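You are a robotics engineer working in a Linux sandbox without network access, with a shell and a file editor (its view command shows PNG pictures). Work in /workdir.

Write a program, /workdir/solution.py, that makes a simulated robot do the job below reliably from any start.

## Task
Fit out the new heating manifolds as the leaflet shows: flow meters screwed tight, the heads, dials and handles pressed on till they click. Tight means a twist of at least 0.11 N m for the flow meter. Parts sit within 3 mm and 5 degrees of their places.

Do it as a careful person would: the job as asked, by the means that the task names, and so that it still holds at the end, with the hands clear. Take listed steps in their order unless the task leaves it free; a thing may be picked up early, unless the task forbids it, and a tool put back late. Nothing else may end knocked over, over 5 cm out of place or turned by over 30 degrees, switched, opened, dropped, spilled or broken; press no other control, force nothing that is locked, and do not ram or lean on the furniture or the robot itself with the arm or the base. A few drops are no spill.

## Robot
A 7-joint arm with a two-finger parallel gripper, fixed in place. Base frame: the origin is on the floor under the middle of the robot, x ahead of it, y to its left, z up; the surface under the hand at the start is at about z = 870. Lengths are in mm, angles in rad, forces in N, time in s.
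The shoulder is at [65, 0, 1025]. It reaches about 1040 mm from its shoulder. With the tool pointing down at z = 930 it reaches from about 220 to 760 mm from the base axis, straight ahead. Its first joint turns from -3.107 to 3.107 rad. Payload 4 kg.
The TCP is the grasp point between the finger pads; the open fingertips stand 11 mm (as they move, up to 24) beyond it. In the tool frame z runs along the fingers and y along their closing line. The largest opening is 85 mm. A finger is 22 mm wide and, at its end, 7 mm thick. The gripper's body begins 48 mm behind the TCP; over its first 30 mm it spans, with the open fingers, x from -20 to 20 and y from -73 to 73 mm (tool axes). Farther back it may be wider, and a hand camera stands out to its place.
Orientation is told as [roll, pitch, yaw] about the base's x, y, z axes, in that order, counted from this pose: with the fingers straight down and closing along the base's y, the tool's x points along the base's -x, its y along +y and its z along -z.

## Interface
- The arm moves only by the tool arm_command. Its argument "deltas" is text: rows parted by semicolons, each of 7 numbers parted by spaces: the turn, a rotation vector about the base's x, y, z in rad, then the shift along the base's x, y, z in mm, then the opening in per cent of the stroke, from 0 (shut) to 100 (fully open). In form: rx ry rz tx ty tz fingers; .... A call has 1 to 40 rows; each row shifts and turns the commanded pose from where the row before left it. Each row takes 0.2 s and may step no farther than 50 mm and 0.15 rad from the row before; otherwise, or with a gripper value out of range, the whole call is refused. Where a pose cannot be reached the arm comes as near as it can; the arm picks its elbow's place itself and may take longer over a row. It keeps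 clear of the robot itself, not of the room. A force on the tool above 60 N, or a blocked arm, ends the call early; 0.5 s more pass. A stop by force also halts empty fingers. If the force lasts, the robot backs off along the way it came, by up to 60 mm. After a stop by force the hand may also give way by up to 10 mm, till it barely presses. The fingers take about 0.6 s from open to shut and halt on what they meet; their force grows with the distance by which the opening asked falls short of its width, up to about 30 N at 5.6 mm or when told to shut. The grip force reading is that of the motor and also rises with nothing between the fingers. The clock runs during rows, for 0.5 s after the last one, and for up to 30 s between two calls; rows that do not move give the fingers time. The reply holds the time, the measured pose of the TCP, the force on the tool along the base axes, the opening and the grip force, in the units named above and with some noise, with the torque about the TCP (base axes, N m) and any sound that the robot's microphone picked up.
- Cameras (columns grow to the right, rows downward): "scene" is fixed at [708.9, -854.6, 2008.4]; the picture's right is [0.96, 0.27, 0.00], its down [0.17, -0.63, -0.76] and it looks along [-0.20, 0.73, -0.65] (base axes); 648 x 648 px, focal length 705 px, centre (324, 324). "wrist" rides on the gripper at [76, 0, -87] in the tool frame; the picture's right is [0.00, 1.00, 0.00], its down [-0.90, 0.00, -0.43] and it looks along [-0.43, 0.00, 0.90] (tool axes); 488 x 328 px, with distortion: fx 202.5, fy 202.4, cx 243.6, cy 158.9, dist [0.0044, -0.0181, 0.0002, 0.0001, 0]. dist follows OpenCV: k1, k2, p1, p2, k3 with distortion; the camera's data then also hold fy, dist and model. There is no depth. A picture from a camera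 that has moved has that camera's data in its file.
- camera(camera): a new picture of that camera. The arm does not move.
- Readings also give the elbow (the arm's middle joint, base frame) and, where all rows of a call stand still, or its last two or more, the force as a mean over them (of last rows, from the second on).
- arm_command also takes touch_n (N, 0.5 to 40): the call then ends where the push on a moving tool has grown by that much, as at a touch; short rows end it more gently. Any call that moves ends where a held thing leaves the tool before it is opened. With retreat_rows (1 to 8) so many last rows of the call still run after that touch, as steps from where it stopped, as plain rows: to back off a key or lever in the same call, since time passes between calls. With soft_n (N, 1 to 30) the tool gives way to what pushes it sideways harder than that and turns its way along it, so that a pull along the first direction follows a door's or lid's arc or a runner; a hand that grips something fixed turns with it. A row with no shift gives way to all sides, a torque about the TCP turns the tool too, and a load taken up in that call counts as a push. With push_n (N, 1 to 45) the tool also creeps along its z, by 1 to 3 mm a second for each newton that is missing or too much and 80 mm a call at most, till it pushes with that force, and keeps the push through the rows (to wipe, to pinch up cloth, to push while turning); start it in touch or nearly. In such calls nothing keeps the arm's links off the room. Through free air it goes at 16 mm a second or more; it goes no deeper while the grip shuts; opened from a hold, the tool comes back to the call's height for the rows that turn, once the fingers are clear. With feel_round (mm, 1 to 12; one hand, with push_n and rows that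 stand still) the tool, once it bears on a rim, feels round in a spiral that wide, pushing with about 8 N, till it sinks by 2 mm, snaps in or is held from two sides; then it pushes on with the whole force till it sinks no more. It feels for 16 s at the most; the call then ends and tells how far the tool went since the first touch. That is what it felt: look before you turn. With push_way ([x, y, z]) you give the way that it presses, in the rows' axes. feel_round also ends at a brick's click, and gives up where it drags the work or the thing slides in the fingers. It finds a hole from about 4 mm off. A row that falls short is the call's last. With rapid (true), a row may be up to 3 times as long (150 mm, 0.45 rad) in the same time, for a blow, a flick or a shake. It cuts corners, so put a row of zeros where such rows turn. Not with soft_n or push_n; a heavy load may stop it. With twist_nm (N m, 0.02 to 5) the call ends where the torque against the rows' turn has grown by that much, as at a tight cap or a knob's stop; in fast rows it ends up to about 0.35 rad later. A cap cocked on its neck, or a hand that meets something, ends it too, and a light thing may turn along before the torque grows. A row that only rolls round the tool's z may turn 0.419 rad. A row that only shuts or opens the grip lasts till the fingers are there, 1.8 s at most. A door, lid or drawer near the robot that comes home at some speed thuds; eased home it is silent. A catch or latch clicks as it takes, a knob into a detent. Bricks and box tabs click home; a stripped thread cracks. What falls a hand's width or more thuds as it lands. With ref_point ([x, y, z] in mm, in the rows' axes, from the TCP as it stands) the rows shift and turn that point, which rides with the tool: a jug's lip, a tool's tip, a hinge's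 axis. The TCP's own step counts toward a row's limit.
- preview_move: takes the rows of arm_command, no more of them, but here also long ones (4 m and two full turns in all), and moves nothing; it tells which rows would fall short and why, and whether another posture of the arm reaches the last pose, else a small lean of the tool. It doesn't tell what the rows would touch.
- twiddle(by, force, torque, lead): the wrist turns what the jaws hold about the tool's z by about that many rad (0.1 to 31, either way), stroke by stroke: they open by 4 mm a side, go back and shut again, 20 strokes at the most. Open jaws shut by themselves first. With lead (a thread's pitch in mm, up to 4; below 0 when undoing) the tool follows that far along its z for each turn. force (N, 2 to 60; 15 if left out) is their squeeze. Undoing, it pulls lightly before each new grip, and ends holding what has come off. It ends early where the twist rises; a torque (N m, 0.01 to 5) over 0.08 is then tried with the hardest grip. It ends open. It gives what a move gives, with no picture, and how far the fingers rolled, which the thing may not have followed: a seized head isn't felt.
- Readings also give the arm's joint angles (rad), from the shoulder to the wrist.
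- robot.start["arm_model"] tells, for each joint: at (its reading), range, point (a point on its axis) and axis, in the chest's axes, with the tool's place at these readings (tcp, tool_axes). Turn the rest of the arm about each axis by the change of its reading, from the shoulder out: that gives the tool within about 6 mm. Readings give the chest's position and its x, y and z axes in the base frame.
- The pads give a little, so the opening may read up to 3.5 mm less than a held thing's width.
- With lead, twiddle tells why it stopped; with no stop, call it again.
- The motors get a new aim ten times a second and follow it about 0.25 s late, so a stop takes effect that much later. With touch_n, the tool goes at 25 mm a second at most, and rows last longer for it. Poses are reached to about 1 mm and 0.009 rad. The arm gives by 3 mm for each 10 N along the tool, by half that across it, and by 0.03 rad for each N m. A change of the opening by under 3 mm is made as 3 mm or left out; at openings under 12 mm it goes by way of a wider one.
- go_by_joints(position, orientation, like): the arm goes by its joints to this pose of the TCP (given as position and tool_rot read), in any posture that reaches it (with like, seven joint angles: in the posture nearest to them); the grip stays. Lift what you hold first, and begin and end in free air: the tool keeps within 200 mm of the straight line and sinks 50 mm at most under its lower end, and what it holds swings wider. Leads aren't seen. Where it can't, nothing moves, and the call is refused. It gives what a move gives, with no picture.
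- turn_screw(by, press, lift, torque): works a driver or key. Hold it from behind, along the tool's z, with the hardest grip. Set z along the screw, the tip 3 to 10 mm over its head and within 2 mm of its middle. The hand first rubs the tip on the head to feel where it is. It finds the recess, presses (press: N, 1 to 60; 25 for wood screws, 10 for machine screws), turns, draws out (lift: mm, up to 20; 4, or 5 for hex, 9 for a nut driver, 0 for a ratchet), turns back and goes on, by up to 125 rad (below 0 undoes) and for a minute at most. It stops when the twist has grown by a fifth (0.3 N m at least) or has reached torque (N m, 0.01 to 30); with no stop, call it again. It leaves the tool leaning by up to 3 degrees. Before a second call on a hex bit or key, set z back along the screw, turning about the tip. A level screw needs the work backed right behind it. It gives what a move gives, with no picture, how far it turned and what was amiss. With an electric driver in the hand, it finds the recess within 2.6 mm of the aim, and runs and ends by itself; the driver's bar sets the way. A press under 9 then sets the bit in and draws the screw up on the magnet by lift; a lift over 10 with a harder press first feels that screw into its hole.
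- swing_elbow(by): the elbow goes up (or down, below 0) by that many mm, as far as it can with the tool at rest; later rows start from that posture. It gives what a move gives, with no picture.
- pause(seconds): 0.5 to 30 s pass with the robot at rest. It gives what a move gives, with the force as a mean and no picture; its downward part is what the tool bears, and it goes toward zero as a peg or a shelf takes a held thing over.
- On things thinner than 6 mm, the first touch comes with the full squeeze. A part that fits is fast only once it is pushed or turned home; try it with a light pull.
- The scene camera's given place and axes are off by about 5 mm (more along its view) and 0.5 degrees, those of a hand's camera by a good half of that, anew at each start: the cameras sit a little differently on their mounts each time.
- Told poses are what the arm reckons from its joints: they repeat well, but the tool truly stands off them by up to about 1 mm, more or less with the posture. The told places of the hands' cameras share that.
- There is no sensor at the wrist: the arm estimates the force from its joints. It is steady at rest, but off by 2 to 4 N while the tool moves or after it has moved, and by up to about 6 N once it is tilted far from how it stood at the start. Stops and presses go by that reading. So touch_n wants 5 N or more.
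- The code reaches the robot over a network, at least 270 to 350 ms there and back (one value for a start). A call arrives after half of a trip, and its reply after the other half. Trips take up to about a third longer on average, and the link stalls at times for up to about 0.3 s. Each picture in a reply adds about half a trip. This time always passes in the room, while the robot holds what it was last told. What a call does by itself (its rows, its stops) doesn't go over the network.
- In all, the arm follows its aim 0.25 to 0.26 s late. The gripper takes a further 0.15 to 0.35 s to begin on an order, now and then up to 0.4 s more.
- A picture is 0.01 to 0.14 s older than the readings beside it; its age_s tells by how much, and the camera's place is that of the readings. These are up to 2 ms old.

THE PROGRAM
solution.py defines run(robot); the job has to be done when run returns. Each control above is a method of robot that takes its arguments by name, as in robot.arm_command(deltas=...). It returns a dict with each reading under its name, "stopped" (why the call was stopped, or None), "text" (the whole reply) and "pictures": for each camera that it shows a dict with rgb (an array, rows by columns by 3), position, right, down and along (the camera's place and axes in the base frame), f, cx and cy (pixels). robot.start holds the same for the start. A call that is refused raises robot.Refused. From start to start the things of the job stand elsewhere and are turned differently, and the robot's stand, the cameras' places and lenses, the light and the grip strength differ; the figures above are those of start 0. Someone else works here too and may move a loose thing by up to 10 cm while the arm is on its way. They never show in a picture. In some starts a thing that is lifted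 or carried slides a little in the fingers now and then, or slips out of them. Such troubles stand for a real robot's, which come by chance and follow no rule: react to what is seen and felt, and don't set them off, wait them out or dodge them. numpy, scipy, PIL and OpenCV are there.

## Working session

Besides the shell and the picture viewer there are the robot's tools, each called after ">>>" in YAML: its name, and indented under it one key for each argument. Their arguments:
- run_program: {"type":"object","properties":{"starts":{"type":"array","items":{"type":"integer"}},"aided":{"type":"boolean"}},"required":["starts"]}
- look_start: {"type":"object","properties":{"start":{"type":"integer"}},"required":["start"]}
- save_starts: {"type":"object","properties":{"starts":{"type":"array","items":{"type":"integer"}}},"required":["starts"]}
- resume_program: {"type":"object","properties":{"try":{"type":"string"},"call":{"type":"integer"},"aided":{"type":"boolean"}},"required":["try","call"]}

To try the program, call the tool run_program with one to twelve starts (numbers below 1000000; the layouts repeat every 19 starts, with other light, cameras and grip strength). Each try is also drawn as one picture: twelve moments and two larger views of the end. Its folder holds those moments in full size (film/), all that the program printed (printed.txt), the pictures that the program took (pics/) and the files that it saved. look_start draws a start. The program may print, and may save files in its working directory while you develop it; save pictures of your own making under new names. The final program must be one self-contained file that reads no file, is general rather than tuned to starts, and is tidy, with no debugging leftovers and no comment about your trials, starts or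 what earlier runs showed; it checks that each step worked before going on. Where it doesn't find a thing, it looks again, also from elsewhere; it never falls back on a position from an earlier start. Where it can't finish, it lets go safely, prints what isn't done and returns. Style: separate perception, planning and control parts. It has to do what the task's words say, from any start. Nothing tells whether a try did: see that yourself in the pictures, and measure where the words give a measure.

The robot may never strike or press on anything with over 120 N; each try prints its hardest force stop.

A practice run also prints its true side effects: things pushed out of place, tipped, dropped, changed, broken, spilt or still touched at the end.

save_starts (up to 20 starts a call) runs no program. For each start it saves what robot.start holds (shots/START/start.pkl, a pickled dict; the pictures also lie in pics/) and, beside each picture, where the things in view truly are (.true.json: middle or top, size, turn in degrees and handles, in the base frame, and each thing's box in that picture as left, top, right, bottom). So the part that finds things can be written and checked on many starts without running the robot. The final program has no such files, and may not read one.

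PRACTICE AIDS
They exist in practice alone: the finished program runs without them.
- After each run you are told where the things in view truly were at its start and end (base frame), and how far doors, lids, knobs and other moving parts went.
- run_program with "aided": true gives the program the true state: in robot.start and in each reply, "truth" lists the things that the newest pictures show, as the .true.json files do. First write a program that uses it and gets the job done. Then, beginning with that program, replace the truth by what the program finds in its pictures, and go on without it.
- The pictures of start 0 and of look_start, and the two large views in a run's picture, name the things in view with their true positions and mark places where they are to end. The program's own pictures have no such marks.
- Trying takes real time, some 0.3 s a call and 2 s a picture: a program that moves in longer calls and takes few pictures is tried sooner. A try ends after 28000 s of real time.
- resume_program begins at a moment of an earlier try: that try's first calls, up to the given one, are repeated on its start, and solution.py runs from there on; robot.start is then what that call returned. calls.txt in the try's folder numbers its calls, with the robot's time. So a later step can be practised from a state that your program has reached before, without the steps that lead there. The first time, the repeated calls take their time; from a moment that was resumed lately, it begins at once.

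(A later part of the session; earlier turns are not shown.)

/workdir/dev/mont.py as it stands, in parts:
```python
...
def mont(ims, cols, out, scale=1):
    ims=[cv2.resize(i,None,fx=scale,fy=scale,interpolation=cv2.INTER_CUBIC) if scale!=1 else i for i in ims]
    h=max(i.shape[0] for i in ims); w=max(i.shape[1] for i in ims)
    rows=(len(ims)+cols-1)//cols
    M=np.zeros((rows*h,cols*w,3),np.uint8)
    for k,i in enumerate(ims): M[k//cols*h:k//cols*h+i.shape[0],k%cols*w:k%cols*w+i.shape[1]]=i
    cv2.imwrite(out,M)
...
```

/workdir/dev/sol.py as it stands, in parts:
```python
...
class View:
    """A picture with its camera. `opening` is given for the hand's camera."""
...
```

>>> run_program:
  starts: [1,2,3,4,5,6,7,8,9]

```text
start 1: the program ran to its end; ended at 81 s after 33 calls; force stops 0; side effects: none; picture: runs/010_start1/film.png
truly, at the start (base frame, mm): valve insert middle [430.0, 189.0, 888.0], turned 83.0 degrees; valve insert middle [653.0, -65.0, 888.0], turned -166.0 degrees; valve insert middle [425.0, -41.0, 888.0], turned 156.0 degrees; valve insert middle [508.0, 364.0, 888.0], turned -81.0 degrees; flow meter middle [689.0, 103.0, 883.0], turned 162.0 degrees; valve head middle [598.0, -433.0, 890.0], turned -116.0 degrees; flow meter middle [643.0, 231.0, 883.0], turned -140.0 degrees; valve head middle [474.0, -605.0, 890.0], turned -48.0 degrees; flow meter middle [620.0, 95.0, 883.0], turned 82.0 degrees; valve head middle [464.0, -364.0, 890.0], turned 149.0 degrees; flow meter middle [652.0, 185.0, 883.0], turned 159.0 degrees; valve head middle [510.0, -506.0, 890.0], turned -88.0 degrees; dial thermometer middle [574.0, 306.0, 894.0], turned -128.0 degrees; wing handle middle [709.0, -486.0, 878.0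], turned 141.0 degrees; dial thermometer middle [533.0, 60.0, 898.0], turned 160.0 degrees; wing handle middle [602.0, -673.0, 878.0], turned 124.0 degrees
truly, at the end (base frame, mm): valve insert middle [430.0, 189.0, 888.0], turned 83.0 degrees; valve insert middle [653.0, -65.0, 888.0], turned -166.0 degrees; valve insert middle [425.0, -41.0, 888.0], turned 156.0 degrees; flow meter middle [689.0, 103.0, 883.0], turned 162.0 degrees; valve head middle [598.0, -433.0, 890.0], turned -116.0 degrees; flow meter middle [643.0, 231.0, 883.0], turned -140.0 degrees; valve head middle [474.0, -605.0, 890.0], turned -48.0 degrees; flow meter middle [620.0, 95.0, 883.0], turned 82.0 degrees; valve head middle [464.0, -364.0, 890.0], turned 149.0 degrees; flow meter middle [652.0, 185.0, 883.0], turned 159.0 degrees; valve head middle [510.0, -506.0, 890.0], turned -88.0 degrees; wing handle middle [709.0, -486.0, 878.0], turned 141.0 degrees; dial thermometer middle [533.0, 60.0, 898.0], turned 160.0 degrees; wing handle middle [602.0, -673.0, 878.0], turned 124.0 degrees; stop ends drawer middle [895.0, -631.0, 1063.0], slid to 0.0 (shut 0.0, open 160.0); connectors drawer middle [895.0, -631.0, 981.0], slid to 0.0 (shut 0.0, open 160.0)
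truly, parts that move: stop ends drawer slides from 0 (shut) to 160 (open) mm: 0 at the start, 0 to 0 on the way, 0 at the end; connectors drawer slides from 0 (shut) to 160 (open) mm: 0 at the start, 0 to 0 on the way, 0 at the end

start 2: the program ran to its end; ended at 88 s after 36 calls; force stops 0; side effects: none; picture: runs/010_start2/film.png
truly, at the start (base frame, mm): valve insert middle [553.0, 337.0, 888.0], turned -16.0 degrees; valve insert middle [360.0, 452.0, 888.0], turned 124.0 degrees; valve insert middle [278.0, 203.0, 888.0], turned -101.0 degrees; valve insert middle [611.0, 293.0, 888.0], turned 103.0 degrees; flow meter middle [392.0, 73.0, 915.0], turned -1.0 degrees; valve head middle [482.0, -338.0, 890.0], turned 113.0 degrees; flow meter middle [524.0, 225.0, 883.0], turned 16.0 degrees; valve head middle [387.0, -437.0, 890.0], turned -99.0 degrees; flow meter middle [546.0, 30.0, 883.0], turned -74.0 degrees; valve head middle [313.0, -479.0, 890.0], turned -158.0 degrees; flow meter middle [271.0, 353.0, 883.0], turned 101.0 degrees; valve head middle [351.0, -266.0, 890.0], turned -161.0 degrees; dial thermometer middle [423.0, 460.0, 886.0], turned -2.0 degrees; wing handle middle [609.0, -545.0, 878.0], turned -14.0 degrees; dial thermometer middle [299.0, 473.0, 886.0], turned 150.0 degrees; wing handle middle [408.0, -588.0, 878.0], turned 157.0 degrees
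truly, at the end (base frame, mm): valve insert middle [553.0, 337.0, 888.0], turned -16.0 degrees; valve insert middle [360.0, 452.0, 888.0], turned 124.0 degrees; valve insert middle [278.0, 203.0, 888.0], turned -101.0 degrees; valve insert middle [611.0, 293.0, 888.0], turned 103.0 degrees; flow meter middle [392.0, 73.0, 915.0], turned -1.0 degrees; valve head middle [482.0, -338.0, 890.0], turned 113.0 degrees; flow meter middle [524.0, 225.0, 883.0], turned 16.0 degrees; valve head middle [387.0, -437.0, 890.0], turned -99.0 degrees; flow meter middle [546.0, 30.0, 883.0], turned -74.0 degrees; valve head middle [313.0, -479.0, 890.0], turned -158.0 degrees; flow meter middle [271.0, 353.0, 883.0], turned 101.0 degrees; valve head middle [351.0, -266.0, 890.0], turned -161.0 degrees; dial thermometer middle [423.0, 460.0, 886.0], turned -2.0 degrees; wing handle middle [609.0, -545.0, 878.0], turned -14.0 degrees; dial thermometer middle [299.0, 473.0, 886.0], turned 150.0 degrees; wing handle middle [408.0, -588.0, 878.0], turned 157.0 degrees

start 3: the program ran to its end; ended at 87 s after 36 calls; force stops 0; side effects: none; picture: runs/010_start3/film.png
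truly, at the start (base frame, mm): valve insert middle [441.0, 460.0, 888.0], turned 117.0 degrees; valve insert middle [630.0, 127.0, 888.0], turned -172.0 degrees; valve insert middle [614.0, 323.0, 888.0], turned -84.0 degrees; valve insert middle [376.0, 468.0, 888.0], turned 128.0 degrees; flow meter middle [529.0, 21.0, 883.0], turned -96.0 degrees; valve head middle [417.0, -406.0, 890.0], turned -81.0 degrees; flow meter middle [569.0, 392.0, 883.0], turned -55.0 degrees; valve head middle [552.0, -248.0, 890.0], turned -112.0 degrees; flow meter middle [536.0, -72.0, 883.0], turned -6.0 degrees; valve head middle [428.0, -536.0, 890.0], turned 92.0 degrees; flow meter middle [598.0, -11.0, 883.0], turned -67.0 degrees; valve head middle [519.0, -377.0, 890.0], turned 32.0 degrees; dial thermometer middle [365.0, 204.0, 883.0], turned 74.0 degrees; wing handle middle [361.0, -512.0, 878.0], turned 170.0 degrees; dial thermometer middle [593.0, 195.0, 886.0], turned -49.0 degrees; wing handle middle [451.0, -296.0, 878.0], turned 52.0 degrees
truly, at the end (base frame, mm): valve insert middle [441.0, 460.0, 888.0], turned 117.0 degrees; valve insert middle [630.0, 127.0, 888.0], turned -172.0 degrees; valve insert middle [614.0, 323.0, 888.0], turned -84.0 degrees; valve insert middle [376.0, 468.0, 888.0], turned 128.0 degrees; flow meter middle [529.0, 21.0, 883.0], turned -96.0 degrees; valve head middle [417.0, -406.0, 890.0], turned -81.0 degrees; flow meter middle [569.0, 392.0, 883.0], turned -55.0 degrees; valve head middle [552.0, -248.0, 890.0], turned -112.0 degrees; flow meter middle [536.0, -72.0, 883.0], turned -6.0 degrees; valve head middle [428.0, -536.0, 890.0], turned 92.0 degrees; flow meter middle [598.0, -11.0, 883.0], turned -67.0 degrees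; valve head middle [519.0, -377.0, 890.0], turned 32.0 degrees; dial thermometer middle [365.0, 204.0, 883.0], turned 74.0 degrees; wing handle middle [361.0, -512.0, 878.0], turned 170.0 degrees; dial thermometer middle [593.0, 195.0, 886.0], turned -49.0 degrees; wing handle middle [451.0, -296.0, 878.0], turned 52.0 degrees

start 4: the program ran to its end; ended at 91 s after 37 calls; force stops 0; side effects: none; picture: runs/010_start4/film.png
truly, at the start (base frame, mm): valve insert middle [377.0, 401.0, 888.0], turned 130.0 degrees; valve insert middle [489.0, 464.0, 888.0], turned -137.0 degrees; valve insert middle [382.0, 306.0, 888.0], turned -106.0 degrees; valve insert middle [652.0, 83.0, 888.0], turned 95.0 degrees; flow meter middle [599.0, 284.0, 883.0], turned -118.0 degrees; valve head middle [593.0, -71.0, 890.0], turned -135.0 degrees; flow meter middle [492.0, 93.0, 895.0], turned 93.0 degrees; valve head middle [419.0, -497.0, 890.0], turned 84.0 degrees; flow meter middle [581.0, 386.0, 883.0], turned -85.0 degrees; valve head middle [560.0, -397.0, 890.0], turned -136.0 degrees; flow meter middle [609.0, 235.0, 883.0], turned 65.0 degrees; valve head middle [540.0, -497.0, 890.0], turned -112.0 degrees; dial thermometer middle [388.0, 111.0, 886.0], turned -171.0 degrees; wing handle middle [486.0, -582.0, 878.0], turned 144.0 degrees; dial thermometer middle [420.0, 514.0, 886.0], turned -157.0 degrees; wing handle middle [530.0, -298.0, 878.0], turned 44.0 degrees
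truly, at the end (base frame, mm): valve insert middle [377.0, 401.0, 888.0], turned 130.0 degrees; valve insert middle [489.0, 464.0, 888.0], turned -137.0 degrees; valve insert middle [382.0, 306.0, 888.0], turned -106.0 degrees; valve insert middle [652.0, 83.0, 888.0], turned 95.0 degrees; flow meter middle [599.0, 284.0, 883.0], turned -118.0 degrees; valve head middle [593.0, -71.0, 890.0], turned -135.0 degrees; flow meter middle [492.0, 93.0, 895.0], turned 93.0 degrees; valve head middle [419.0, -497.0, 890.0], turned 84.0 degrees; flow meter middle [581.0, 386.0, 883.0], turned -85.0 degrees; valve head middle [560.0, -397.0, 890.0], turned -136.0 degrees; flow meter middle [609.0, 235.0, 883.0], turned 65.0 degrees; valve head middle [540.0, -497.0, 890.0], turned -112.0 degrees; dial thermometer middle [388.0, 111.0, 886.0], turned -171.0 degrees; wing handle middle [486.0, -582.0, 878.0], turned 144.0 degrees; dial thermometer middle [420.0, 514.0, 886.0], turned -157.0 degrees; wing handle middle [530.0, -298.0, 878.0], turned 44.0 degrees

start 5: the program ran to its end; ended at 85 s after 36 calls; force stops 0; side effects: none; picture: runs/010_start5/film.png
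truly, at the start (base frame, mm): valve insert middle [678.0, 156.0, 888.0], turned 159.0 degrees; valve insert middle [529.0, 288.0, 888.0], turned 153.0 degrees; valve insert middle [711.0, 319.0, 888.0], turned -17.0 degrees; valve insert middle [580.0, 305.0, 888.0], turned -31.0 degrees; flow meter middle [377.0, 365.0, 883.0], turned -79.0 degrees; valve head middle [653.0, 50.0, 890.0], turned 169.0 degrees; flow meter middle [375.0, 133.0, 883.0], turned -93.0 degrees; valve head middle [676.0, -172.0, 890.0], turned 87.0 degrees; flow meter middle [489.0, 205.0, 895.0], turned 64.0 degrees; valve head middle [548.0, -230.0, 890.0], turned -76.0 degrees; flow meter middle [617.0, 496.0, 883.0], turned -70.0 degrees; valve head middle [725.0, -290.0, 890.0], turned -1.0 degrees; dial thermometer middle [533.0, 529.0, 890.0], turned 5.0 degrees; wing handle middle [532.0, -363.0, 878.0], turned 48.0 degrees; dial thermometer middle [428.0, 568.0, 886.0], turned 28.0 degrees; wing handle middle [468.0, -275.0, 878.0], turned -33.0 degrees
truly, at the end (base frame, mm): valve insert middle [678.0, 156.0, 888.0], turned 159.0 degrees; valve insert middle [529.0, 288.0, 888.0], turned 153.0 degrees; valve insert middle [711.0, 319.0, 888.0], turned -17.0 degrees; valve insert middle [580.0, 305.0, 888.0], turned -31.0 degrees; flow meter middle [377.0, 365.0, 883.0], turned -79.0 degrees; valve head middle [653.0, 50.0, 890.0], turned 169.0 degrees; flow meter middle [375.0, 133.0, 883.0], turned -93.0 degrees; valve head middle [676.0, -172.0, 890.0], turned 87.0 degrees; flow meter middle [489.0, 205.0, 895.0], turned 64.0 degrees; valve head middle [548.0, -230.0, 890.0], turned -76.0 degrees; flow meter middle [617.0, 496.0, 883.0], turned -70.0 degrees; valve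 head middle [725.0, -290.0, 890.0], turned -1.0 degrees; dial thermometer middle [533.0, 529.0, 890.0], turned 5.0 degrees; wing handle middle [532.0, -363.0, 878.0], turned 48.0 degrees; dial thermometer middle [428.0, 568.0, 886.0], turned 28.0 degrees; wing handle middle [468.0, -275.0, 878.0], turned -33.0 degrees

start 6: the program ran to its end; ended at 86 s after 34 calls; force stops 0; side effects: none; picture: runs/010_start6/film.png
truly, at the start (base frame, mm): valve insert middle [526.0, -254.0, 888.0], turned 46.0 degrees; valve insert middle [580.0, -390.0, 888.0], turned 77.0 degrees; valve insert middle [506.0, -452.0, 888.0], turned 2.0 degrees; valve insert middle [692.0, -113.0, 888.0], turned 125.0 degrees; flow meter middle [533.0, -332.0, 883.0], turned -57.0 degrees; valve head middle [34.0, -685.0, 890.0], turned 176.0 degrees; flow meter middle [593.0, 7.0, 883.0], turned -67.0 degrees; valve head middle [227.0, -735.0, 890.0], turned -58.0 degrees; flow meter middle [674.0, -210.0, 883.0], turned -172.0 degrees; valve head middle [-10.0, -586.0, 890.0], turned -164.0 degrees; flow meter middle [400.0, -493.0, 883.0], turned 115.0 degrees; valve head middle [222.0, -585.0, 890.0], turned -19.0 degrees; dial thermometer middle [658.0, -52.0, 886.0], turned -6.0 degrees; wing handle middle [121.0, -698.0, 878.0], turned 47.0 degrees; dial thermometer middle [492.0, -147.0, 895.0], turned 165.0 degrees; wing handle middle [84.0, -531.0, 878.0], turned -29.0 degrees
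truly, at the end (base frame, mm): valve insert middle [526.0, -254.0, 888.0], turned 46.0 degrees; valve insert middle [580.0, -390.0, 888.0], turned 77.0 degrees; valve insert middle [506.0, -452.0, 888.0], turned 2.0 degrees; valve insert middle [692.0, -113.0, 888.0], turned 125.0 degrees; flow meter middle [533.0, -332.0, 883.0], turned -57.0 degrees; valve head middle [34.0, -685.0, 890.0], turned 176.0 degrees; flow meter middle [593.0, 7.0, 883.0], turned -67.0 degrees; valve head middle [227.0, -735.0, 890.0], turned -58.0 degrees; flow meter middle [674.0, -210.0, 883.0], turned -172.0 degrees; valve head middle [-10.0, -586.0, 890.0], turned -164.0 degrees; flow meter middle [400.0, -493.0, 883.0], turned 115.0 degrees; valve head middle [222.0, -585.0, 890.0], turned -19.0 degrees; dial thermometer middle [658.0, -52.0, 886.0], turned -6.0 degrees; wing handle middle [121.0, -698.0, 878.0], turned 47.0 degrees; dial thermometer middle [492.0, -147.0, 895.0], turned 165.0 degrees; wing handle middle [84.0, -531.0, 878.0], turned -29.0 degrees

start 7: the program ran to its end; ended at 83 s after 35 calls; force stops 0; side effects: none; picture: runs/010_start7/film.png
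truly, at the start (base frame, mm): valve insert middle [343.0, 633.0, 888.0], turned 18.0 degrees; valve insert middle [459.0, 535.0, 888.0], turned 151.0 degrees; valve insert middle [-9.0, 634.0, 888.0], turned -27.0 degrees; valve insert middle [201.0, 624.0, 888.0], turned -94.0 degrees; flow meter middle [163.0, 687.0, 883.0], turned -169.0 degrees; valve head middle [661.0, -88.0, 890.0], turned 169.0 degrees; flow meter middle [434.0, 407.0, 883.0], turned -11.0 degrees; valve head middle [644.0, 273.0, 890.0], turned -10.0 degrees; flow meter middle [258.0, 599.0, 883.0], turned -153.0 degrees; valve head middle [520.0, 25.0, 890.0], turned -43.0 degrees; flow meter middle [97.0, 709.0, 883.0], turned 43.0 degrees; valve head middle [414.0, 112.0, 890.0], turned -34.0 degrees; dial thermometer middle [251.0, 437.0, 898.0], turned 67.0 degrees; wing handle middle [574.0, 149.0, 878.0], turned -52.0 degrees; dial thermometer middle [356.0, 462.0, 886.0], turned 21.0 degrees; wing handle middle [696.0, 102.0, 878.0], turned -10.0 degrees
truly, at the end (base frame, mm): valve head middle [661.0, -88.0, 890.0], turned 169.0 degrees; flow meter middle [434.0, 407.0, 883.0], turned -11.0 degrees; valve head middle [520.0, 25.0, 890.0], turned -43.0 degrees; flow meter middle [97.0, 709.0, 883.0], turned 43.0 degrees; valve head middle [414.0, 112.0, 890.0], turned -34.0 degrees; dial thermometer middle [251.0, 437.0, 898.0], turned 67.0 degrees; wing handle middle [574.0, 149.0, 878.0], turned -52.0 degrees; dial thermometer middle [356.0, 462.0, 886.0], turned 21.0 degrees; wing handle middle [696.0, 102.0, 878.0], turned -10.0 degrees; copper elbow middle [941.0, 227.0, 1137.0], turned -32.0 degrees; copper elbow middle [976.0, 188.0, 1137.0], turned -46.0 degrees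; stop ends drawer middle [973.0, 223.0, 1063.0], slid to 0.0 (shut 0.0, open 160.0); connectors drawer middle [973.0, 223.0, 981.0], slid to 0.0 (shut 0.0, open 160.0); elbows drawer middle [973.0, 223.0, 1145.0], slid to 0.0 (shut 0.0, open 160.0); mirror plates drawer middle [848.0, 348.0, 1063.0], slid to 0.0 (shut 0.0, open 160.0); top bolts drawer middle [848.0, 348.0, 981.0], slid to 0.0 (shut 0.0, open 160.0)
truly, parts that move: stop ends drawer slides from 0 (shut) to 160 (open) mm: 0 at the start, 0 to 0 on the way, 0 at the end; connectors drawer slides from 0 (shut) to 160 (open) mm: 0 at the start, 0 to 0 on the way, 0 at the end; elbows drawer slides from 0 (shut) to 160 (open) mm: 0 at the start, 0 to 0 on the way, 0 at the end; mirror plates drawer slides from 0 (shut) to 160 (open) mm: 0 at the start, 0 to 0 on the way, 0 at the end; top bolts drawer slides from 0 (shut) to 160 (open) mm: 0 at the start, 0 to 0 on the way, 0 at the end

start 8: the program ran to its end; ended at 89 s after 36 calls; force stops 0; side effects: none; picture: runs/010_start8/film.png
truly, at the start (base frame, mm): valve insert middle [637.0, 340.0, 888.0], turned 20.0 degrees; valve insert middle [648.0, 189.0, 888.0], turned 58.0 degrees; valve insert middle [666.0, 259.0, 888.0], turned -12.0 degrees; valve insert middle [633.0, 139.0, 888.0], turned -141.0 degrees; flow meter middle [604.0, 410.0, 883.0], turned 90.0 degrees; valve head middle [632.0, -126.0, 890.0], turned 169.0 degrees; flow meter middle [598.0, 66.0, 883.0], turned 65.0 degrees; valve head middle [502.0, -405.0, 890.0], turned 91.0 degrees; flow meter middle [542.0, 432.0, 883.0], turned -123.0 degrees; valve head middle [620.0, -440.0, 890.0], turned -152.0 degrees; flow meter middle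 [591.0, 6.0, 884.0], turned -49.0 degrees; valve head middle [509.0, -497.0, 890.0], turned 176.0 degrees; dial thermometer middle [484.0, 124.0, 898.0], turned -32.0 degrees; wing handle middle [566.0, -258.0, 878.0], turned -172.0 degrees; dial thermometer middle [421.0, 467.0, 886.0], turned -32.0 degrees; wing handle middle [432.0, -469.0, 878.0], turned 165.0 degrees
truly, at the end (base frame, mm): valve insert middle [637.0, 340.0, 888.0], turned 20.0 degrees; valve insert middle [648.0, 189.0, 888.0], turned 58.0 degrees; valve insert middle [666.0, 259.0, 888.0], turned -12.0 degrees; valve insert middle [633.0, 139.0, 888.0], turned -141.0 degrees; flow meter middle [604.0, 410.0, 883.0], turned 90.0 degrees; valve head middle [632.0, -126.0, 890.0], turned 169.0 degrees; flow meter middle [598.0, 66.0, 883.0], turned 65.0 degrees; valve head middle [502.0, -405.0, 890.0], turned 91.0 degrees; flow meter middle [542.0, 432.0, 883.0], turned -123.0 degrees; valve head middle [620.0, -440.0, 890.0], turned -152.0 degrees; flow meter middle [591.0, 6.0, 884.0], turned -49.0 degrees; valve head middle [509.0, -497.0, 890.0], turned 176.0 degrees; dial thermometer middle [484.0, 124.0, 898.0], turned -32.0 degrees; wing handle middle [566.0, -258.0, 878.0], turned -172.0 degrees; dial thermometer middle [421.0, 467.0, 886.0], turned -32.0 degrees; wing handle middle [432.0, -469.0, 878.0], turned 165.0 degrees
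truly, parts that move: nickel bars drawer slides from 0 (shut) to 160 (open) mm: 0 at the start, 0 to 0 on the way, 0 at the end; blocks drawer slides from 0 (shut) to 160 (open) mm: 0 at the start, 0 to 0 on the way, 0 at the end; stop ends drawer slides from 0 (shut) to 160 (open) mm: 0 at the start, 0 to 0 on the way, 0 at the end

start 9: the program ran to its end; ended at 86 s after 36 calls; force stops 0; side effects: none; picture: runs/010_start9/film.png
truly, at the start (base frame, mm): valve insert middle [547.0, 174.0, 888.0], turned -163.0 degrees; valve insert middle [615.0, 22.0, 888.0], turned 69.0 degrees; valve insert middle [552.0, 107.0, 888.0], turned -85.0 degrees; valve insert middle [529.0, 289.0, 888.0], turned 96.0 degrees; flow meter middle [454.0, 441.0, 883.0], turned -34.0 degrees; valve head middle [419.0, -433.0, 890.0], turned 58.0 degrees; flow meter middle [544.0, 1.0, 883.0], turned -29.0 degrees; valve head middle [452.0, -344.0, 890.0], turned 157.0 degrees; flow meter middle [575.0, 380.0, 883.0], turned 130.0 degrees; valve head middle [653.0, -163.0, 890.0], turned -37.0 degrees; flow meter middle [541.0, -51.0, 883.0], turned 49.0 degrees; valve head middle [642.0, -422.0, 890.0], turned 8.0 degrees; dial thermometer middle [655.0, 159.0, 886.0], turned 54.0 degrees; wing handle middle [603.0, -289.0, 878.0], turned -18.0 degrees; dial thermometer middle [402.0, 304.0, 895.0], turned 107.0 degrees; wing handle middle [520.0, -249.0, 878.0], turned 82.0 degrees
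truly, at the end (base frame, mm): valve insert middle [547.0, 174.0, 888.0], turned -163.0 degrees; valve insert middle [615.0, 22.0, 888.0], turned 69.0 degrees; valve insert middle [552.0, 107.0, 888.0], turned -85.0 degrees; valve insert middle [529.0, 289.0, 888.0], turned 96.0 degrees; flow meter middle [454.0, 441.0, 883.0], turned -34.0 degrees; valve head middle [419.0, -433.0, 890.0], turned 58.0 degrees; flow meter middle [544.0, 1.0, 883.0], turned -29.0 degrees; valve head middle [452.0, -344.0, 890.0], turned 157.0 degrees; flow meter middle [575.0, 380.0, 883.0], turned 130.0 degrees; valve head middle [653.0, -163.0, 890.0], turned -37.0 degrees; flow meter middle [541.0, -51.0, 883.0], turned 49.0 degrees; valve head middle [642.0, -422.0, 890.0], turned 8.0 degrees; dial thermometer middle [655.0, 159.0, 886.0], turned 54.0 degrees; wing handle middle [603.0, -289.0, 878.0], turned -18.0 degrees; dial thermometer middle [402.0, 304.0, 895.0], turned 107.0 degrees; wing handle middle [520.0, -249.0, 878.0], turned 82.0 degrees
```

>>> run_program:
  starts: [10,11,12,13,14,15,16,17,18]

```text
start 10: the program ran to its end; ended at 93 s after 38 calls; force stops 0; side effects: none; picture: runs/011_start10/film.png
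truly, at the start (base frame, mm): valve insert middle [561.0, 203.0, 888.0], turned -97.0 degrees; valve insert middle [545.0, 305.0, 888.0], turned 87.0 degrees; valve insert middle [289.0, 295.0, 888.0], turned -17.0 degrees; valve insert middle [519.0, 208.0, 888.0], turned 100.0 degrees; flow meter middle [503.0, 459.0, 883.0], turned 110.0 degrees; valve head middle [424.0, -200.0, 890.0], turned 117.0 degrees; flow meter middle [423.0, 540.0, 883.0], turned 178.0 degrees; valve head middle [520.0, 16.0, 890.0], turned 88.0 degrees; flow meter middle [457.0, 226.0, 895.0], turned -94.0 degrees; valve head middle [331.0, -287.0, 890.0], turned -56.0 degrees; flow meter middle [310.0, 533.0, 883.0], turned 177.0 degrees; valve head middle [465.0, -396.0, 890.0], turned 49.0 degrees; dial thermometer middle [433.0, 304.0, 883.0], turned 43.0 degrees; wing handle middle [613.0, -213.0, 878.0], turned 52.0 degrees; dial thermometer middle [529.0, 378.0, 886.0], turned 145.0 degrees; wing handle middle [323.0, -172.0, 878.0], turned 33.0 degrees
truly, at the end (base frame, mm): valve insert middle [561.0, 203.0, 888.0], turned -97.0 degrees; valve insert middle [545.0, 305.0, 888.0], turned 87.0 degrees; valve insert middle [289.0, 295.0, 888.0], turned -17.0 degrees; valve insert middle [519.0, 208.0, 888.0], turned 100.0 degrees; flow meter middle [503.0, 459.0, 883.0], turned 110.0 degrees; valve head middle [424.0, -200.0, 890.0], turned 117.0 degrees; flow meter middle [423.0, 540.0, 883.0], turned 178.0 degrees; valve head middle [520.0, 16.0, 890.0], turned 88.0 degrees; flow meter middle [457.0, 226.0, 895.0], turned -94.0 degrees; valve head middle [331.0, -287.0, 890.0], turned -56.0 degrees; flow meter middle [310.0, 533.0, 883.0], turned 177.0 degrees;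 valve head middle [465.0, -396.0, 890.0], turned 49.0 degrees; dial thermometer middle [433.0, 304.0, 883.0], turned 43.0 degrees; wing handle middle [613.0, -213.0, 878.0], turned 52.0 degrees; dial thermometer middle [529.0, 378.0, 886.0], turned 145.0 degrees; wing handle middle [323.0, -172.0, 878.0], turned 33.0 degrees
go_by_joints was refused: it found no way there; nothing moved [-0.503  0.44  -1.175  1.328  0.412  1.625  2.531] [-0.79317805 -0.52309871 -0.6046219   2.04080886 -0.41724404  1.11654189
  0.30330163]
off [-0.79 -0.52 -0.6   2.04 -0.42  1.12  0.3 ] [-0.668 -0.04  -0.906  1.682 -0.005  1.37   1.424] None

start 11: the program ran to its end; ended at 88 s after 37 calls; force stops 0; side effects: none; picture: runs/011_start11/film.png
truly, at the start (base frame, mm): valve insert middle [564.0, 354.0, 888.0], turned 17.0 degrees; valve insert middle [333.0, 255.0, 888.0], turned 64.0 degrees; valve insert middle [654.0, 193.0, 888.0], turned 21.0 degrees; valve insert middle [375.0, 600.0, 888.0], turned -149.0 degrees; flow meter middle [327.0, 399.0, 883.0], turned -96.0 degrees; valve head middle [472.0, -353.0, 890.0], turned -110.0 degrees; flow meter middle [324.0, 177.0, 886.0], turned -135.0 degrees; valve head middle [573.0, -318.0, 890.0], turned 101.0 degrees; flow meter middle [591.0, 154.0, 883.0], turned 98.0 degrees; valve head middle [424.0, -210.0, 890.0], turned 111.0 degrees; flow meter middle [321.0, 326.0, 883.0], turned -97.0 degrees; valve head middle [573.0, -107.0, 890.0], turned 85.0 degrees; dial thermometer middle [636.0, 373.0, 886.0], turned 143.0 degrees; wing handle middle [398.0, -335.0, 878.0], turned 90.0 degrees; dial thermometer middle [434.0, 167.0, 898.0], turned 56.0 degrees; wing handle middle [430.0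, -457.0, 878.0], turned -157.0 degrees
truly, at the end (base frame, mm): valve insert middle [564.0, 354.0, 888.0], turned 17.0 degrees; valve insert middle [333.0, 255.0, 888.0], turned 64.0 degrees; valve insert middle [654.0, 193.0, 888.0], turned 21.0 degrees; valve insert middle [375.0, 600.0, 888.0], turned -149.0 degrees; flow meter middle [327.0, 399.0, 883.0], turned -96.0 degrees; valve head middle [472.0, -353.0, 890.0], turned -110.0 degrees; flow meter middle [324.0, 177.0, 886.0], turned -135.0 degrees; valve head middle [573.0, -318.0, 890.0], turned 101.0 degrees; flow meter middle [591.0, 154.0, 883.0], turned 98.0 degrees; valve head middle [424.0, -210.0, 890.0], turned 111.0 degrees; flow meter middle [321.0, 326.0, 883.0], turned -97.0 degrees; valve head middle [573.0, -107.0, 890.0], turned 85.0 degrees; dial thermometer middle [636.0, 373.0, 886.0], turned 143.0 degrees; wing handle middle [398.0, -335.0, 878.0], turned 90.0 degrees; dial thermometer middle [434.0, 167.0, 898.0], turned 56.0 degrees; wing handle middle [430.0, -457.0, 878.0], turned -157.0 degrees

start 12: the program ran to its end; ended at 90 s after 37 calls; force stops 0; side effects: none; picture: runs/011_start12/film.png
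truly, at the start (base frame, mm): valve insert middle [516.0, 306.0, 888.0], turned -70.0 degrees; valve insert middle [713.0, 158.0, 888.0], turned -98.0 degrees; valve insert middle [658.0, 351.0, 888.0], turned -139.0 degrees; valve insert middle [640.0, 211.0, 888.0], turned -97.0 degrees; flow meter middle [413.0, 272.0, 895.0], turned -86.0 degrees; valve head middle [508.0, -335.0, 890.0], turned 167.0 degrees; flow meter middle [477.0, 267.0, 895.0], turned -104.0 degrees; valve head middle [648.0, -304.0, 890.0], turned 104.0 degrees; flow meter middle [662.0, 489.0, 883.0], turned -39.0 degrees; valve head middle [429.0, -411.0, 890.0], turned 78.0 degrees; flow meter middle [483.0, 194.0, 895.0], turned 122.0 degrees; valve head middle [659.0, -41.0, 890.0], turned 100.0 degrees; dial thermometer middle [684.0, 434.0, 886.0], turned 93.0 degrees; wing handle middle [663.0, -141.0, 878.0], turned 69.0 degrees; dial thermometer middle [421.0, 568.0, 886.0], turned 77.0 degrees; wing handle middle [583.0, -123.0, 878.0], turned 116.0 degrees
truly, at the end (base frame, mm): valve insert middle [516.0, 306.0, 888.0], turned -70.0 degrees; valve insert middle [658.0, 351.0, 888.0], turned -139.0 degrees; valve insert middle [640.0, 211.0, 888.0], turned -97.0 degrees; flow meter middle [413.0, 272.0, 895.0], turned -86.0 degrees; valve head middle [508.0, -335.0, 890.0], turned 167.0 degrees; flow meter middle [477.0, 267.0, 895.0], turned -104.0 degrees; valve head middle [648.0, -304.0, 890.0], turned 104.0 degrees; valve head middle [429.0, -411.0, 890.0], turned 78.0 degrees; flow meter middle [483.0, 194.0, 895.0], turned 122.0 degrees; wing handle middle [583.0, -123.0, 878.0], turned 116.0 degrees; copper elbow middle [826.0, -405.0, 1137.0], turned -77.0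 degrees; stop ends drawer middle [846.0, -431.0, 1063.0], slid to 0.0 (shut 0.0, open 160.0); connectors drawer middle [846.0, -431.0, 981.0], slid to 0.0 (shut 0.0, open 160.0); elbows drawer middle [846.0, -431.0, 1145.0], slid to 0.0 (shut 0.0, open 160.0); mirror plates drawer middle [846.0, -254.0, 1063.0], slid to 0.0 (shut 0.0, open 160.0); top bolts drawer middle [846.0, -254.0, 981.0], slid to 0.0 (shut 0.0, open 160.0)
truly, parts that move: stop ends drawer slides from 0 (shut) to 160 (open) mm: 0 at the start, 0 to 0 on the way, 0 at the end; connectors drawer slides from 0 (shut) to 160 (open) mm: 0 at the start, 0 to 0 on the way, 0 at the end; elbows drawer slides from 0 (shut) to 160 (open) mm: 0 at the start, 0 to 0 on the way, 0 at the end; mirror plates drawer slides from 0 (shut) to 160 (open) mm: 0 at the start, 0 to 0 on the way, 0 at the end; top bolts drawer slides from 0 (shut) to 160 (open) mm: 0 at the start, 0 to 0 on the way, 0 at the end

start 13: the program ran to its end; ended at 92 s after 35 calls; force stops 0; side effects: none; picture: runs/011_start13/film.png
truly, at the start (base frame, mm): valve insert middle [590.0, 131.0, 888.0], turned -1.0 degrees; valve insert middle [476.0, 319.0, 888.0], turned 18.0 degrees; valve insert middle [276.0, 198.0, 888.0], turned 65.0 degrees; valve insert middle [493.0, 398.0, 888.0], turned 119.0 degrees; flow meter middle [509.0, 68.0, 883.0], turned 139.0 degrees; valve head middle [303.0, -343.0, 890.0], turned -170.0 degrees; flow meter middle [529.0, 280.0, 883.0], turned -84.0 degrees; valve head middle [366.0, -503.0, 890.0], turned 158.0 degrees; flow meter middle [312.0, 382.0, 883.0], turned 136.0 degrees; valve head middle [567.0, -505.0, 890.0], turned -41.0 degrees; flow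 meter middle [552.0, 112.0, 883.0], turned 11.0 degrees; valve head middle [489.0, -148.0, 890.0], turned 75.0 degrees; dial thermometer middle [418.0, 154.0, 883.0], turned -21.0 degrees; wing handle middle [454.0, -316.0, 878.0], turned 56.0 degrees; dial thermometer middle [333.0, 320.0, 895.0], turned -90.0 degrees; wing handle middle [346.0, -579.0, 878.0], turned -159.0 degrees
truly, at the end (base frame, mm): valve insert middle [590.0, 131.0, 888.0], turned -1.0 degrees; valve insert middle [476.0, 319.0, 888.0], turned 18.0 degrees; valve insert middle [276.0, 198.0, 888.0], turned 65.0 degrees; valve insert middle [493.0, 398.0, 888.0], turned 119.0 degrees; flow meter middle [509.0, 68.0, 883.0], turned 139.0 degrees; valve head middle [303.0, -343.0, 890.0], turned -170.0 degrees; flow meter middle [529.0, 280.0, 883.0], turned -84.0 degrees; valve head middle [366.0, -503.0, 890.0], turned 158.0 degrees; flow meter middle [312.0, 382.0, 883.0], turned 136.0 degrees; valve head middle [567.0, -505.0, 890.0], turned -41.0 degrees; flow meter middle [552.0, 112.0, 883.0], turned 11.0 degrees; valve head middle [489.0, -148.0, 890.0], turned 75.0 degrees; dial thermometer middle [418.0, 154.0, 883.0], turned -21.0 degrees; wing handle middle [454.0, -316.0, 878.0], turned 56.0 degrees; dial thermometer middle [333.0, 320.0, 895.0], turned -90.0 degrees; wing handle middle [346.0, -579.0, 878.0], turned -159.0 degrees

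start 14: the program ran to its end; ended at 89 s after 36 calls; force stops 0; side effects: none; picture: runs/011_start14/film.png
truly, at the start (base frame, mm): valve insert middle [445.0, 561.0, 888.0], turned -31.0 degrees; valve insert middle [328.0, 171.0, 888.0], turned -149.0 degrees; valve insert middle [667.0, 201.0, 888.0], turned -17.0 degrees; valve insert middle [591.0, 142.0, 888.0], turned 174.0 degrees; flow meter middle [508.0, 297.0, 883.0], turned 165.0 degrees; valve head middle [343.0, -180.0, 890.0], turned 149.0 degrees; flow meter middle [538.0, 108.0, 883.0], turned 10.0 degrees; valve head middle [364.0, -342.0, 890.0], turned 75.0 degrees; flow meter middle [426.0, 28.0, 895.0], turned 87.0 degrees; valve head middle [440.0, -173.0, 890.0], turned -30.0 degrees; flow meter middle [539.0, 409.0, 883.0], turned 63.0 degrees; valve head middle [444.0, -272.0, 890.0], turned -89.0 degrees; dial thermometer middle [336.0, 277.0, 886.0], turned -112.0 degrees; wing handle middle [525.0, -253.0, 878.0], turned -10.0 degrees; dial thermometer middle [367.0, 590.0, 886.0], turned 109.0 degrees; wing handle middle [459.0, -414.0, 878.0], turned -97.0 degrees
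truly, at the end (base frame, mm): valve insert middle [445.0, 561.0, 888.0], turned -31.0 degrees; valve insert middle [328.0, 171.0, 888.0], turned -149.0 degrees; valve insert middle [667.0, 201.0, 888.0], turned -17.0 degrees; flow meter middle [508.0, 297.0, 883.0], turned 165.0 degrees; valve head middle [343.0, -180.0, 890.0], turned 149.0 degrees; valve head middle [364.0, -342.0, 890.0], turned 75.0 degrees; flow meter middle [426.0, 28.0, 895.0], turned 87.0 degrees; valve head middle [440.0, -173.0, 890.0], turned -30.0 degrees; flow meter middle [539.0, 409.0, 883.0], turned 63.0 degrees; valve head middle [444.0, -272.0, 890.0], turned -89.0 degrees; dial thermometer middle [336.0, 277.0, 886.0], turned -112.0 degrees; wing handle middle [525.0, -253.0, 878.0], turned -10.0 degrees; dial thermometer middle [367.0, 590.0, 886.0], turned 109.0 degrees; wing handle middle [459.0, -414.0, 878.0], turned -97.0 degrees; copper elbow middle [776.0, -405.0, 1137.0], turned -77.0 degrees; copper elbow middle [773.0, -457.0, 1137.0], turned -91.0 degrees

start 15: the program ran to its end; ended at 85 s after 36 calls; force stops 0; side effects: none; picture: runs/011_start15/film.png
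truly, at the start (base frame, mm): valve insert middle [383.0, 403.0, 888.0], turned 81.0 degrees; valve insert middle [692.0, 145.0, 888.0], turned 55.0 degrees; valve insert middle [396.0, 451.0, 888.0], turned -138.0 degrees; valve insert middle [390.0, 188.0, 888.0], turned 119.0 degrees; flow meter middle [590.0, 321.0, 883.0], turned -79.0 degrees; valve head middle [485.0, -398.0, 890.0], turned -15.0 degrees; flow meter middle [464.0, 434.0, 883.0], turned -111.0 degrees; valve head middle [678.0, -85.0, 890.0], turned 13.0 degrees; flow meter middle [544.0, 421.0, 883.0], turned -156.0 degrees; valve head middle [455.0, -523.0, 890.0], turned 123.0 degrees; flow meter middle [588.0, 192.0, 883.0], turned 125.0 degrees; valve head middle [596.0, -121.0, 890.0], turned 6.0 degrees; dial thermometer middle [380.0, 302.0, 883.0], turned -98.0 degrees; dial thermometer middle [607.0, 249.0, 886.0], turned 5.0 degrees; wing handle middle [583.0, -476.0, 878.0], turned -70.0 degrees; dowels drawer middle [846.0, 54.0, 1145.0], slid to 0.0 (shut 0.0, open 160.0)
truly, at the end (base frame, mm): valve insert middle [383.0, 403.0, 888.0], turned 81.0 degrees; valve insert middle [692.0, 145.0, 888.0], turned 55.0 degrees; valve insert middle [396.0, 451.0, 888.0], turned -138.0 degrees; valve insert middle [390.0, 188.0, 888.0], turned 119.0 degrees; flow meter middle [590.0, 321.0, 883.0], turned -79.0 degrees; valve head middle [485.0, -398.0, 890.0], turned -15.0 degrees; flow meter middle [464.0, 434.0, 883.0], turned -111.0 degrees; valve head middle [678.0, -85.0, 890.0], turned 13.0 degrees; flow meter middle [544.0, 421.0, 883.0], turned -156.0 degrees; valve head middle [455.0, -523.0, 890.0], turned 123.0 degrees; flow meter middle [588.0, 192.0, 883.0], turned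 125.0 degrees; valve head middle [596.0, -121.0, 890.0], turned 6.0 degrees; dial thermometer middle [380.0, 302.0, 883.0], turned -98.0 degrees; wing handle middle [663.0, -201.0, 878.0], turned -18.0 degrees; dial thermometer middle [607.0, 249.0, 886.0], turned 5.0 degrees; wing handle middle [583.0, -476.0, 878.0], turned -70.0 degrees
truly, parts that move: dowels drawer slides from 0 (shut) to 160 (open) mm: 0 at the start, 0 to 0 on the way, 0 at the end; nickel bars drawer slides from 0 (shut) to 160 (open) mm: 0 at the start, 0 to 0 on the way, 0 at the end; blocks drawer slides from 0 (shut) to 160 (open) mm: 0 at the start, 0 to 0 on the way, 0 at the end; stop ends drawer slides from 0 (shut) to 160 (open) mm: 0 at the start, 0 to 0 on the way, 0 at the end

start 16: the program ran to its end; ended at 91 s after 36 calls; force stops 0; side effects: none; picture: runs/011_start16/film.png
truly, at the start (base frame, mm): valve insert middle [659.0, 288.0, 888.0], turned -12.0 degrees; valve insert middle [452.0, 248.0, 888.0], turned -116.0 degrees; valve insert middle [335.0, 87.0, 888.0], turned 34.0 degrees; valve insert middle [558.0, 304.0, 888.0], turned 9.0 degrees; flow meter middle [328.0, 343.0, 883.0], turned -82.0 degrees; valve head middle [370.0, -294.0, 890.0], turned 141.0 degrees; flow meter middle [567.0, 120.0, 883.0], turned 178.0 degrees; valve head middle [608.0, -416.0, 890.0], turned -155.0 degrees; flow meter middle [529.0, 31.0, 887.0], turned 25.0 degrees; valve head middle [571.0, -87.0, 890.0], turned -152.0 degrees; flow meter middle [430.0, 141.0, 895.0], turned 97.0 degrees; valve head middle [531.0, -312.0, 890.0], turned 15.0 degrees; dial thermometer middle [340.0, 465.0, 883.0], turned 41.0 degrees; wing handle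 middle [475.0, -222.0, 878.0], turned -131.0 degrees; dial thermometer middle [322.0, 181.0, 890.0], turned -90.0 degrees; wing handle middle [476.0, -407.0, 878.0], turned 172.0 degrees
truly, at the end (base frame, mm): valve insert middle [659.0, 288.0, 888.0], turned -12.0 degrees; valve insert middle [452.0, 248.0, 888.0], turned -116.0 degrees; valve insert middle [335.0, 87.0, 888.0], turned 34.0 degrees; valve insert middle [558.0, 304.0, 888.0], turned 9.0 degrees; flow meter middle [328.0, 343.0, 883.0], turned -82.0 degrees; valve head middle [370.0, -294.0, 890.0], turned 141.0 degrees; flow meter middle [567.0, 120.0, 883.0], turned 178.0 degrees; valve head middle [608.0, -416.0, 890.0], turned -155.0 degrees; flow meter middle [529.0, 31.0, 887.0], turned 25.0 degrees; valve head middle [571.0, -87.0, 890.0], turned -152.0 degrees; flow meter middle [430.0, 141.0, 895.0], turned 97.0 degrees; valve head middle [531.0, -312.0, 890.0], turned 15.0 degrees; dial thermometer middle [340.0, 465.0, 883.0], turned 41.0 degrees; wing handle middle [475.0, -222.0, 878.0], turned -131.0 degrees; dial thermometer middle [322.0, 181.0, 890.0], turned -90.0 degrees; wing handle middle [476.0, -407.0, 878.0], turned 172.0 degrees

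start 17: the program ran to its end; ended at 86 s after 36 calls; force stops 0; side effects: none; picture: runs/011_start17/film.png
truly, at the start (base frame, mm): valve insert middle [667.0, -49.0, 888.0], turned -31.0 degrees; valve insert middle [384.0, 49.0, 888.0], turned -124.0 degrees; valve insert middle [376.0, 145.0, 888.0], turned -126.0 degrees; valve insert middle [712.0, 55.0, 888.0], turned -145.0 degrees; flow meter middle [478.0, -12.0, 895.0], turned -101.0 degrees; valve head middle [384.0, -356.0, 890.0], turned 115.0 degrees; flow meter middle [601.0, -85.0, 883.0], turned -99.0 degrees; valve head middle [650.0, -264.0, 890.0], turned -147.0 degrees; flow meter middle [595.0, 2.0, 883.0], turned -54.0 degrees; valve head middle [487.0, -565.0, 890.0], turned -12.0 degrees; flow meter middle [548.0, 322.0, 883.0], turned 7.0 degrees; valve head middle [531.0, -371.0, 890.0], turned 72.0 degrees; dial thermometer middle [663.0, 158.0, 886.0], turned -150.0 degrees; wing handle middle [583.0, -525.0, 878.0], turned 58.0 degrees; dial thermometer middle [390.0, 364.0, 886.0], turned -97.0 degrees; wing handle middle [422.0, -494.0, 878.0], turned 174.0 degrees
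truly, at the end (base frame, mm): valve insert middle [384.0, 49.0, 888.0], turned -124.0 degrees; valve insert middle [376.0, 145.0, 888.0], turned -126.0 degrees; valve insert middle [712.0, 55.0, 888.0], turned -145.0 degrees; flow meter middle [478.0, -12.0, 895.0], turned -101.0 degrees; valve head middle [384.0, -356.0, 890.0], turned 115.0 degrees; flow meter middle [601.0, -85.0, 883.0], turned -99.0 degrees; valve head middle [487.0, -565.0, 890.0], turned -12.0 degrees; flow meter middle [548.0, 322.0, 883.0], turned 7.0 degrees; valve head middle [531.0, -371.0, 890.0], turned 72.0 degrees; dial thermometer middle [663.0, 158.0, 886.0], turned -150.0 degrees; wing handle middle [583.0, -525.0, 878.0], turned 58.0 degrees; dial thermometer middle [390.0, 364.0, 886.0], turned -97.0 degrees; wing handle middle [422.0, -494.0, 878.0], turned 174.0 degrees; copper elbow middle [826.0, -605.0, 1137.0], turned -77.0 degrees; copper elbow middle [823.0, -657.0, 1137.0], turned -91.0 degrees; stop ends drawer middle [845.0, -631.0, 1063.0], slid to 0.0 (shut 0.0, open 160.0)
truly, parts that move: stop ends drawer slides from 0 (shut) to 160 (open) mm: 0 at the start, 0 to 0 on the way, 0 at the end

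start 18: the program ran to its end; ended at 88 s after 35 calls; force stops 0; side effects: none; picture: runs/011_start18/film.png
truly, at the start (base frame, mm): valve insert middle [284.0, 83.0, 888.0], turned -154.0 degrees; valve insert middle [428.0, 148.0, 888.0], turned -149.0 degrees; valve insert middle [585.0, -12.0, 888.0], turned -170.0 degrees; valve insert middle [284.0, 141.0, 888.0], turned 101.0 degrees; flow meter middle [520.0, -9.0, 883.0], turned 30.0 degrees; valve head middle [258.0, -53.0, 890.0], turned 174.0 degrees; flow meter middle [504.0, 299.0, 883.0], turned 42.0 degrees; valve head middle [343.0, -510.0, 890.0], turned 168.0 degrees; flow meter middle [483.0, -84.0, 883.0], turned -22.0 degrees; valve head middle [555.0, -246.0, 890.0], turned -92.0 degrees; flow meter middle [500.0, 48.0, 883.0], turned 96.0 degrees; valve head middle [386.0, -611.0, 890.0], turned 7.0 degrees; dial thermometer middle [332.0, 460.0, 886.0], turned 72.0 degrees; wing handle middle [610.0, -381.0, 878.0], turned -113.0 degrees; dial thermometer middle [438.0, 416.0, 887.0], turned 80.0 degrees; wing handle middle [422.0, -359.0, 878.0], turned 121.0 degrees
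truly, at the end (base frame, mm): valve insert middle [284.0, 83.0, 888.0], turned -154.0 degrees; valve insert middle [585.0, -12.0, 888.0], turned -170.0 degrees; valve insert middle [284.0, 141.0, 888.0], turned 101.0 degrees; flow meter middle [520.0, -9.0, 883.0], turned 30.0 degrees; valve head middle [258.0, -53.0, 890.0], turned 174.0 degrees; flow meter middle [504.0, 299.0, 883.0], turned 42.0 degrees; valve head middle [343.0, -510.0, 890.0], turned 168.0 degrees; flow meter middle [483.0, -84.0, 883.0], turned -22.0 degrees; valve head middle [555.0, -246.0, 890.0], turned -92.0 degrees; flow meter middle [500.0, 48.0, 883.0], turned 96.0 degrees; valve head middle [386.0, -611.0, 890.0], turned 7.0 degrees; dial thermometer middle [332.0, 460.0, 886.0], turned 72.0 degrees; wing handle middle [610.0, -381.0, 878.0], turned -113.0 degrees; dial thermometer middle [438.0, 416.0, 887.0], turned 80.0 degrees; wing handle middle [422.0, -359.0, 878.0], turned 121.0 degrees; mirror plates drawer middle [746.0, -404.0, 1063.0], slid to 0.0 (shut 0.0, open 160.0)
truly, parts that move: washers drawer slides from 0 (shut) to 160 (open) mm: 0 at the start, 0 to 0 on the way, 0 at the end; blocks drawer slides from 0 (shut) to 160 (open) mm: 0 at the start, 0 to 0 on the way, 0 at the end; brass bars drawer slides from 0 (shut) to 160 (open) mm: 0 at the start, 0 to 0 on the way, 0 at the end; mending drawer slides from 0 (shut) to 160 (open) mm: 0 at the start, 0 to 0 on the way, 0 at the end; mirror plates drawer slides from 0 (shut) to 160 (open) mm: 0 at the start, 0 to 0 on the way, 0 at the end
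```

```bash
cd /workdir
cat dev/mont.py; ls runs/010_start1 shots/1 shots/1/pics; cat > dev/data.py <<'E'
import pickle,glob,json,sys,numpy as np
sys.path.insert(0,'/workdir/dev')
from sol import *
from mont import mont
def log(s):
    d={0:'009'}.get(s,'010' if s<10 else '011')
    return pickle.load(open(f'/workdir/runs/{d}_start{s}/log.pkl','rb'))
def views_of(L):
    out=[];op=85
    for name,kw,r in L:
        if isinstance(r,str): continue
        if 'grip_width' in r: op=min(85,max(0,r['grip_width']))
        if name=='camera' and kw['camera']=='wrist': out.append(View(r['pictures']['wrist'],op))
    return out
def survey(s):
    L=log(s); return View(L[0][2]['pictures']['scene']),views_of(L),L[0][2]
def truth(s):
    out={}
    for f in glob.glob(f'/workdir/shots/{s}/pics/*.true.json'):
        j=json.load(open(f))
        for t in (j if isinstance(j,list) else j['things']): out[str(t.get('name'))+str(t.get('middle'))]=t
    return list(out.values())
E
python3 -c "
import json;j=json.load(open('shots/1/pics/000_scene.true.json'));print(type(j));print(j[:2] if isinstance(j,list) else {k:str(v)[:600] for k,v in j.items()})"
```

```text
import cv2, sys, numpy as np
def mont(ims, cols, out, scale=1):
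    ims=[cv2.resize(i,None,fx=scale,fy=scale,interpolation=cv2.INTER_CUBIC) if scale!=1 else i for i in ims]
    h=max(i.shape[0] for i in ims); w=max(i.shape[1] for i in ims)
    rows=(len(ims)+cols-1)//cols
    M=np.zeros((rows*h,cols*w,3),np.uint8)
    for k,i in enumerate(ims): M[k//cols*h:k//cols*h+i.shape[0],k%cols*w:k%cols*w+i.shape[1]]=i
    cv2.imwrite(out,M)
if __name__=='__main__':
    mont([cv2.imread(f) for f in sys.argv[4:]],int(sys.argv[2]),sys.argv[1],float(sys.argv[3]))
runs/010_start1:
calls.txt
film
film.png
log.pkl
pics
printed.txt
solution.py

shots/1:
pics
start.pkl

shots/1/pics:
000_scene.json
000_scene.png
000_scene.true.json
000_wrist.json
000_wrist.png
000_wrist.true.json
<class 'dict'>
{'time_s': '0.0', 'things': "[{'name': 'valve insert', 'centre': [430.0, 189.0, 888.0], 'size': [22.0, 22.0, 36.0], 'yaw': 83.0, 'tilt': 0, 'foot_top_z': [870.0, 906.0], 'box': [135, 344, 147, 361]}, {'name': 'valve insert', 'centre': [653.0, -65.0, 888.0], 'size': [22.0, 22.0, 36.0], 'yaw': -166.0, 'tilt': 0, 'foot_top_z': [870.0, 906.0], 'box': [296, 359, 307, 374]}, {'name': 'valve insert', 'centre': [425.0, -41.0, 888.0], 'size': [22.0, 22.0, 36.0], 'yaw': 156.0, 'tilt': 0, 'foot_top_z': [870.0, 906.0], 'box': [193, 395, 205, 413]}, {'name': 'valve insert', 'centre': [508.0, 364.0, 888.0], 'size': [22.0, 22.0, 36.0], "}
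```

```bash
cd /workdir && sed -i "s/t.get('middle')/t.get('centre')/" dev/data.py && cat > dev/s1.py <<'E'
from data import *
s=int(sys.argv[1]); sc,vs,st=survey(s)
mont([v.rgb[...,::-1] for v in vs],3,'/workdir/dev/a.png')
E
python3 dev/s1.py 12
```

```text
(no output)
```

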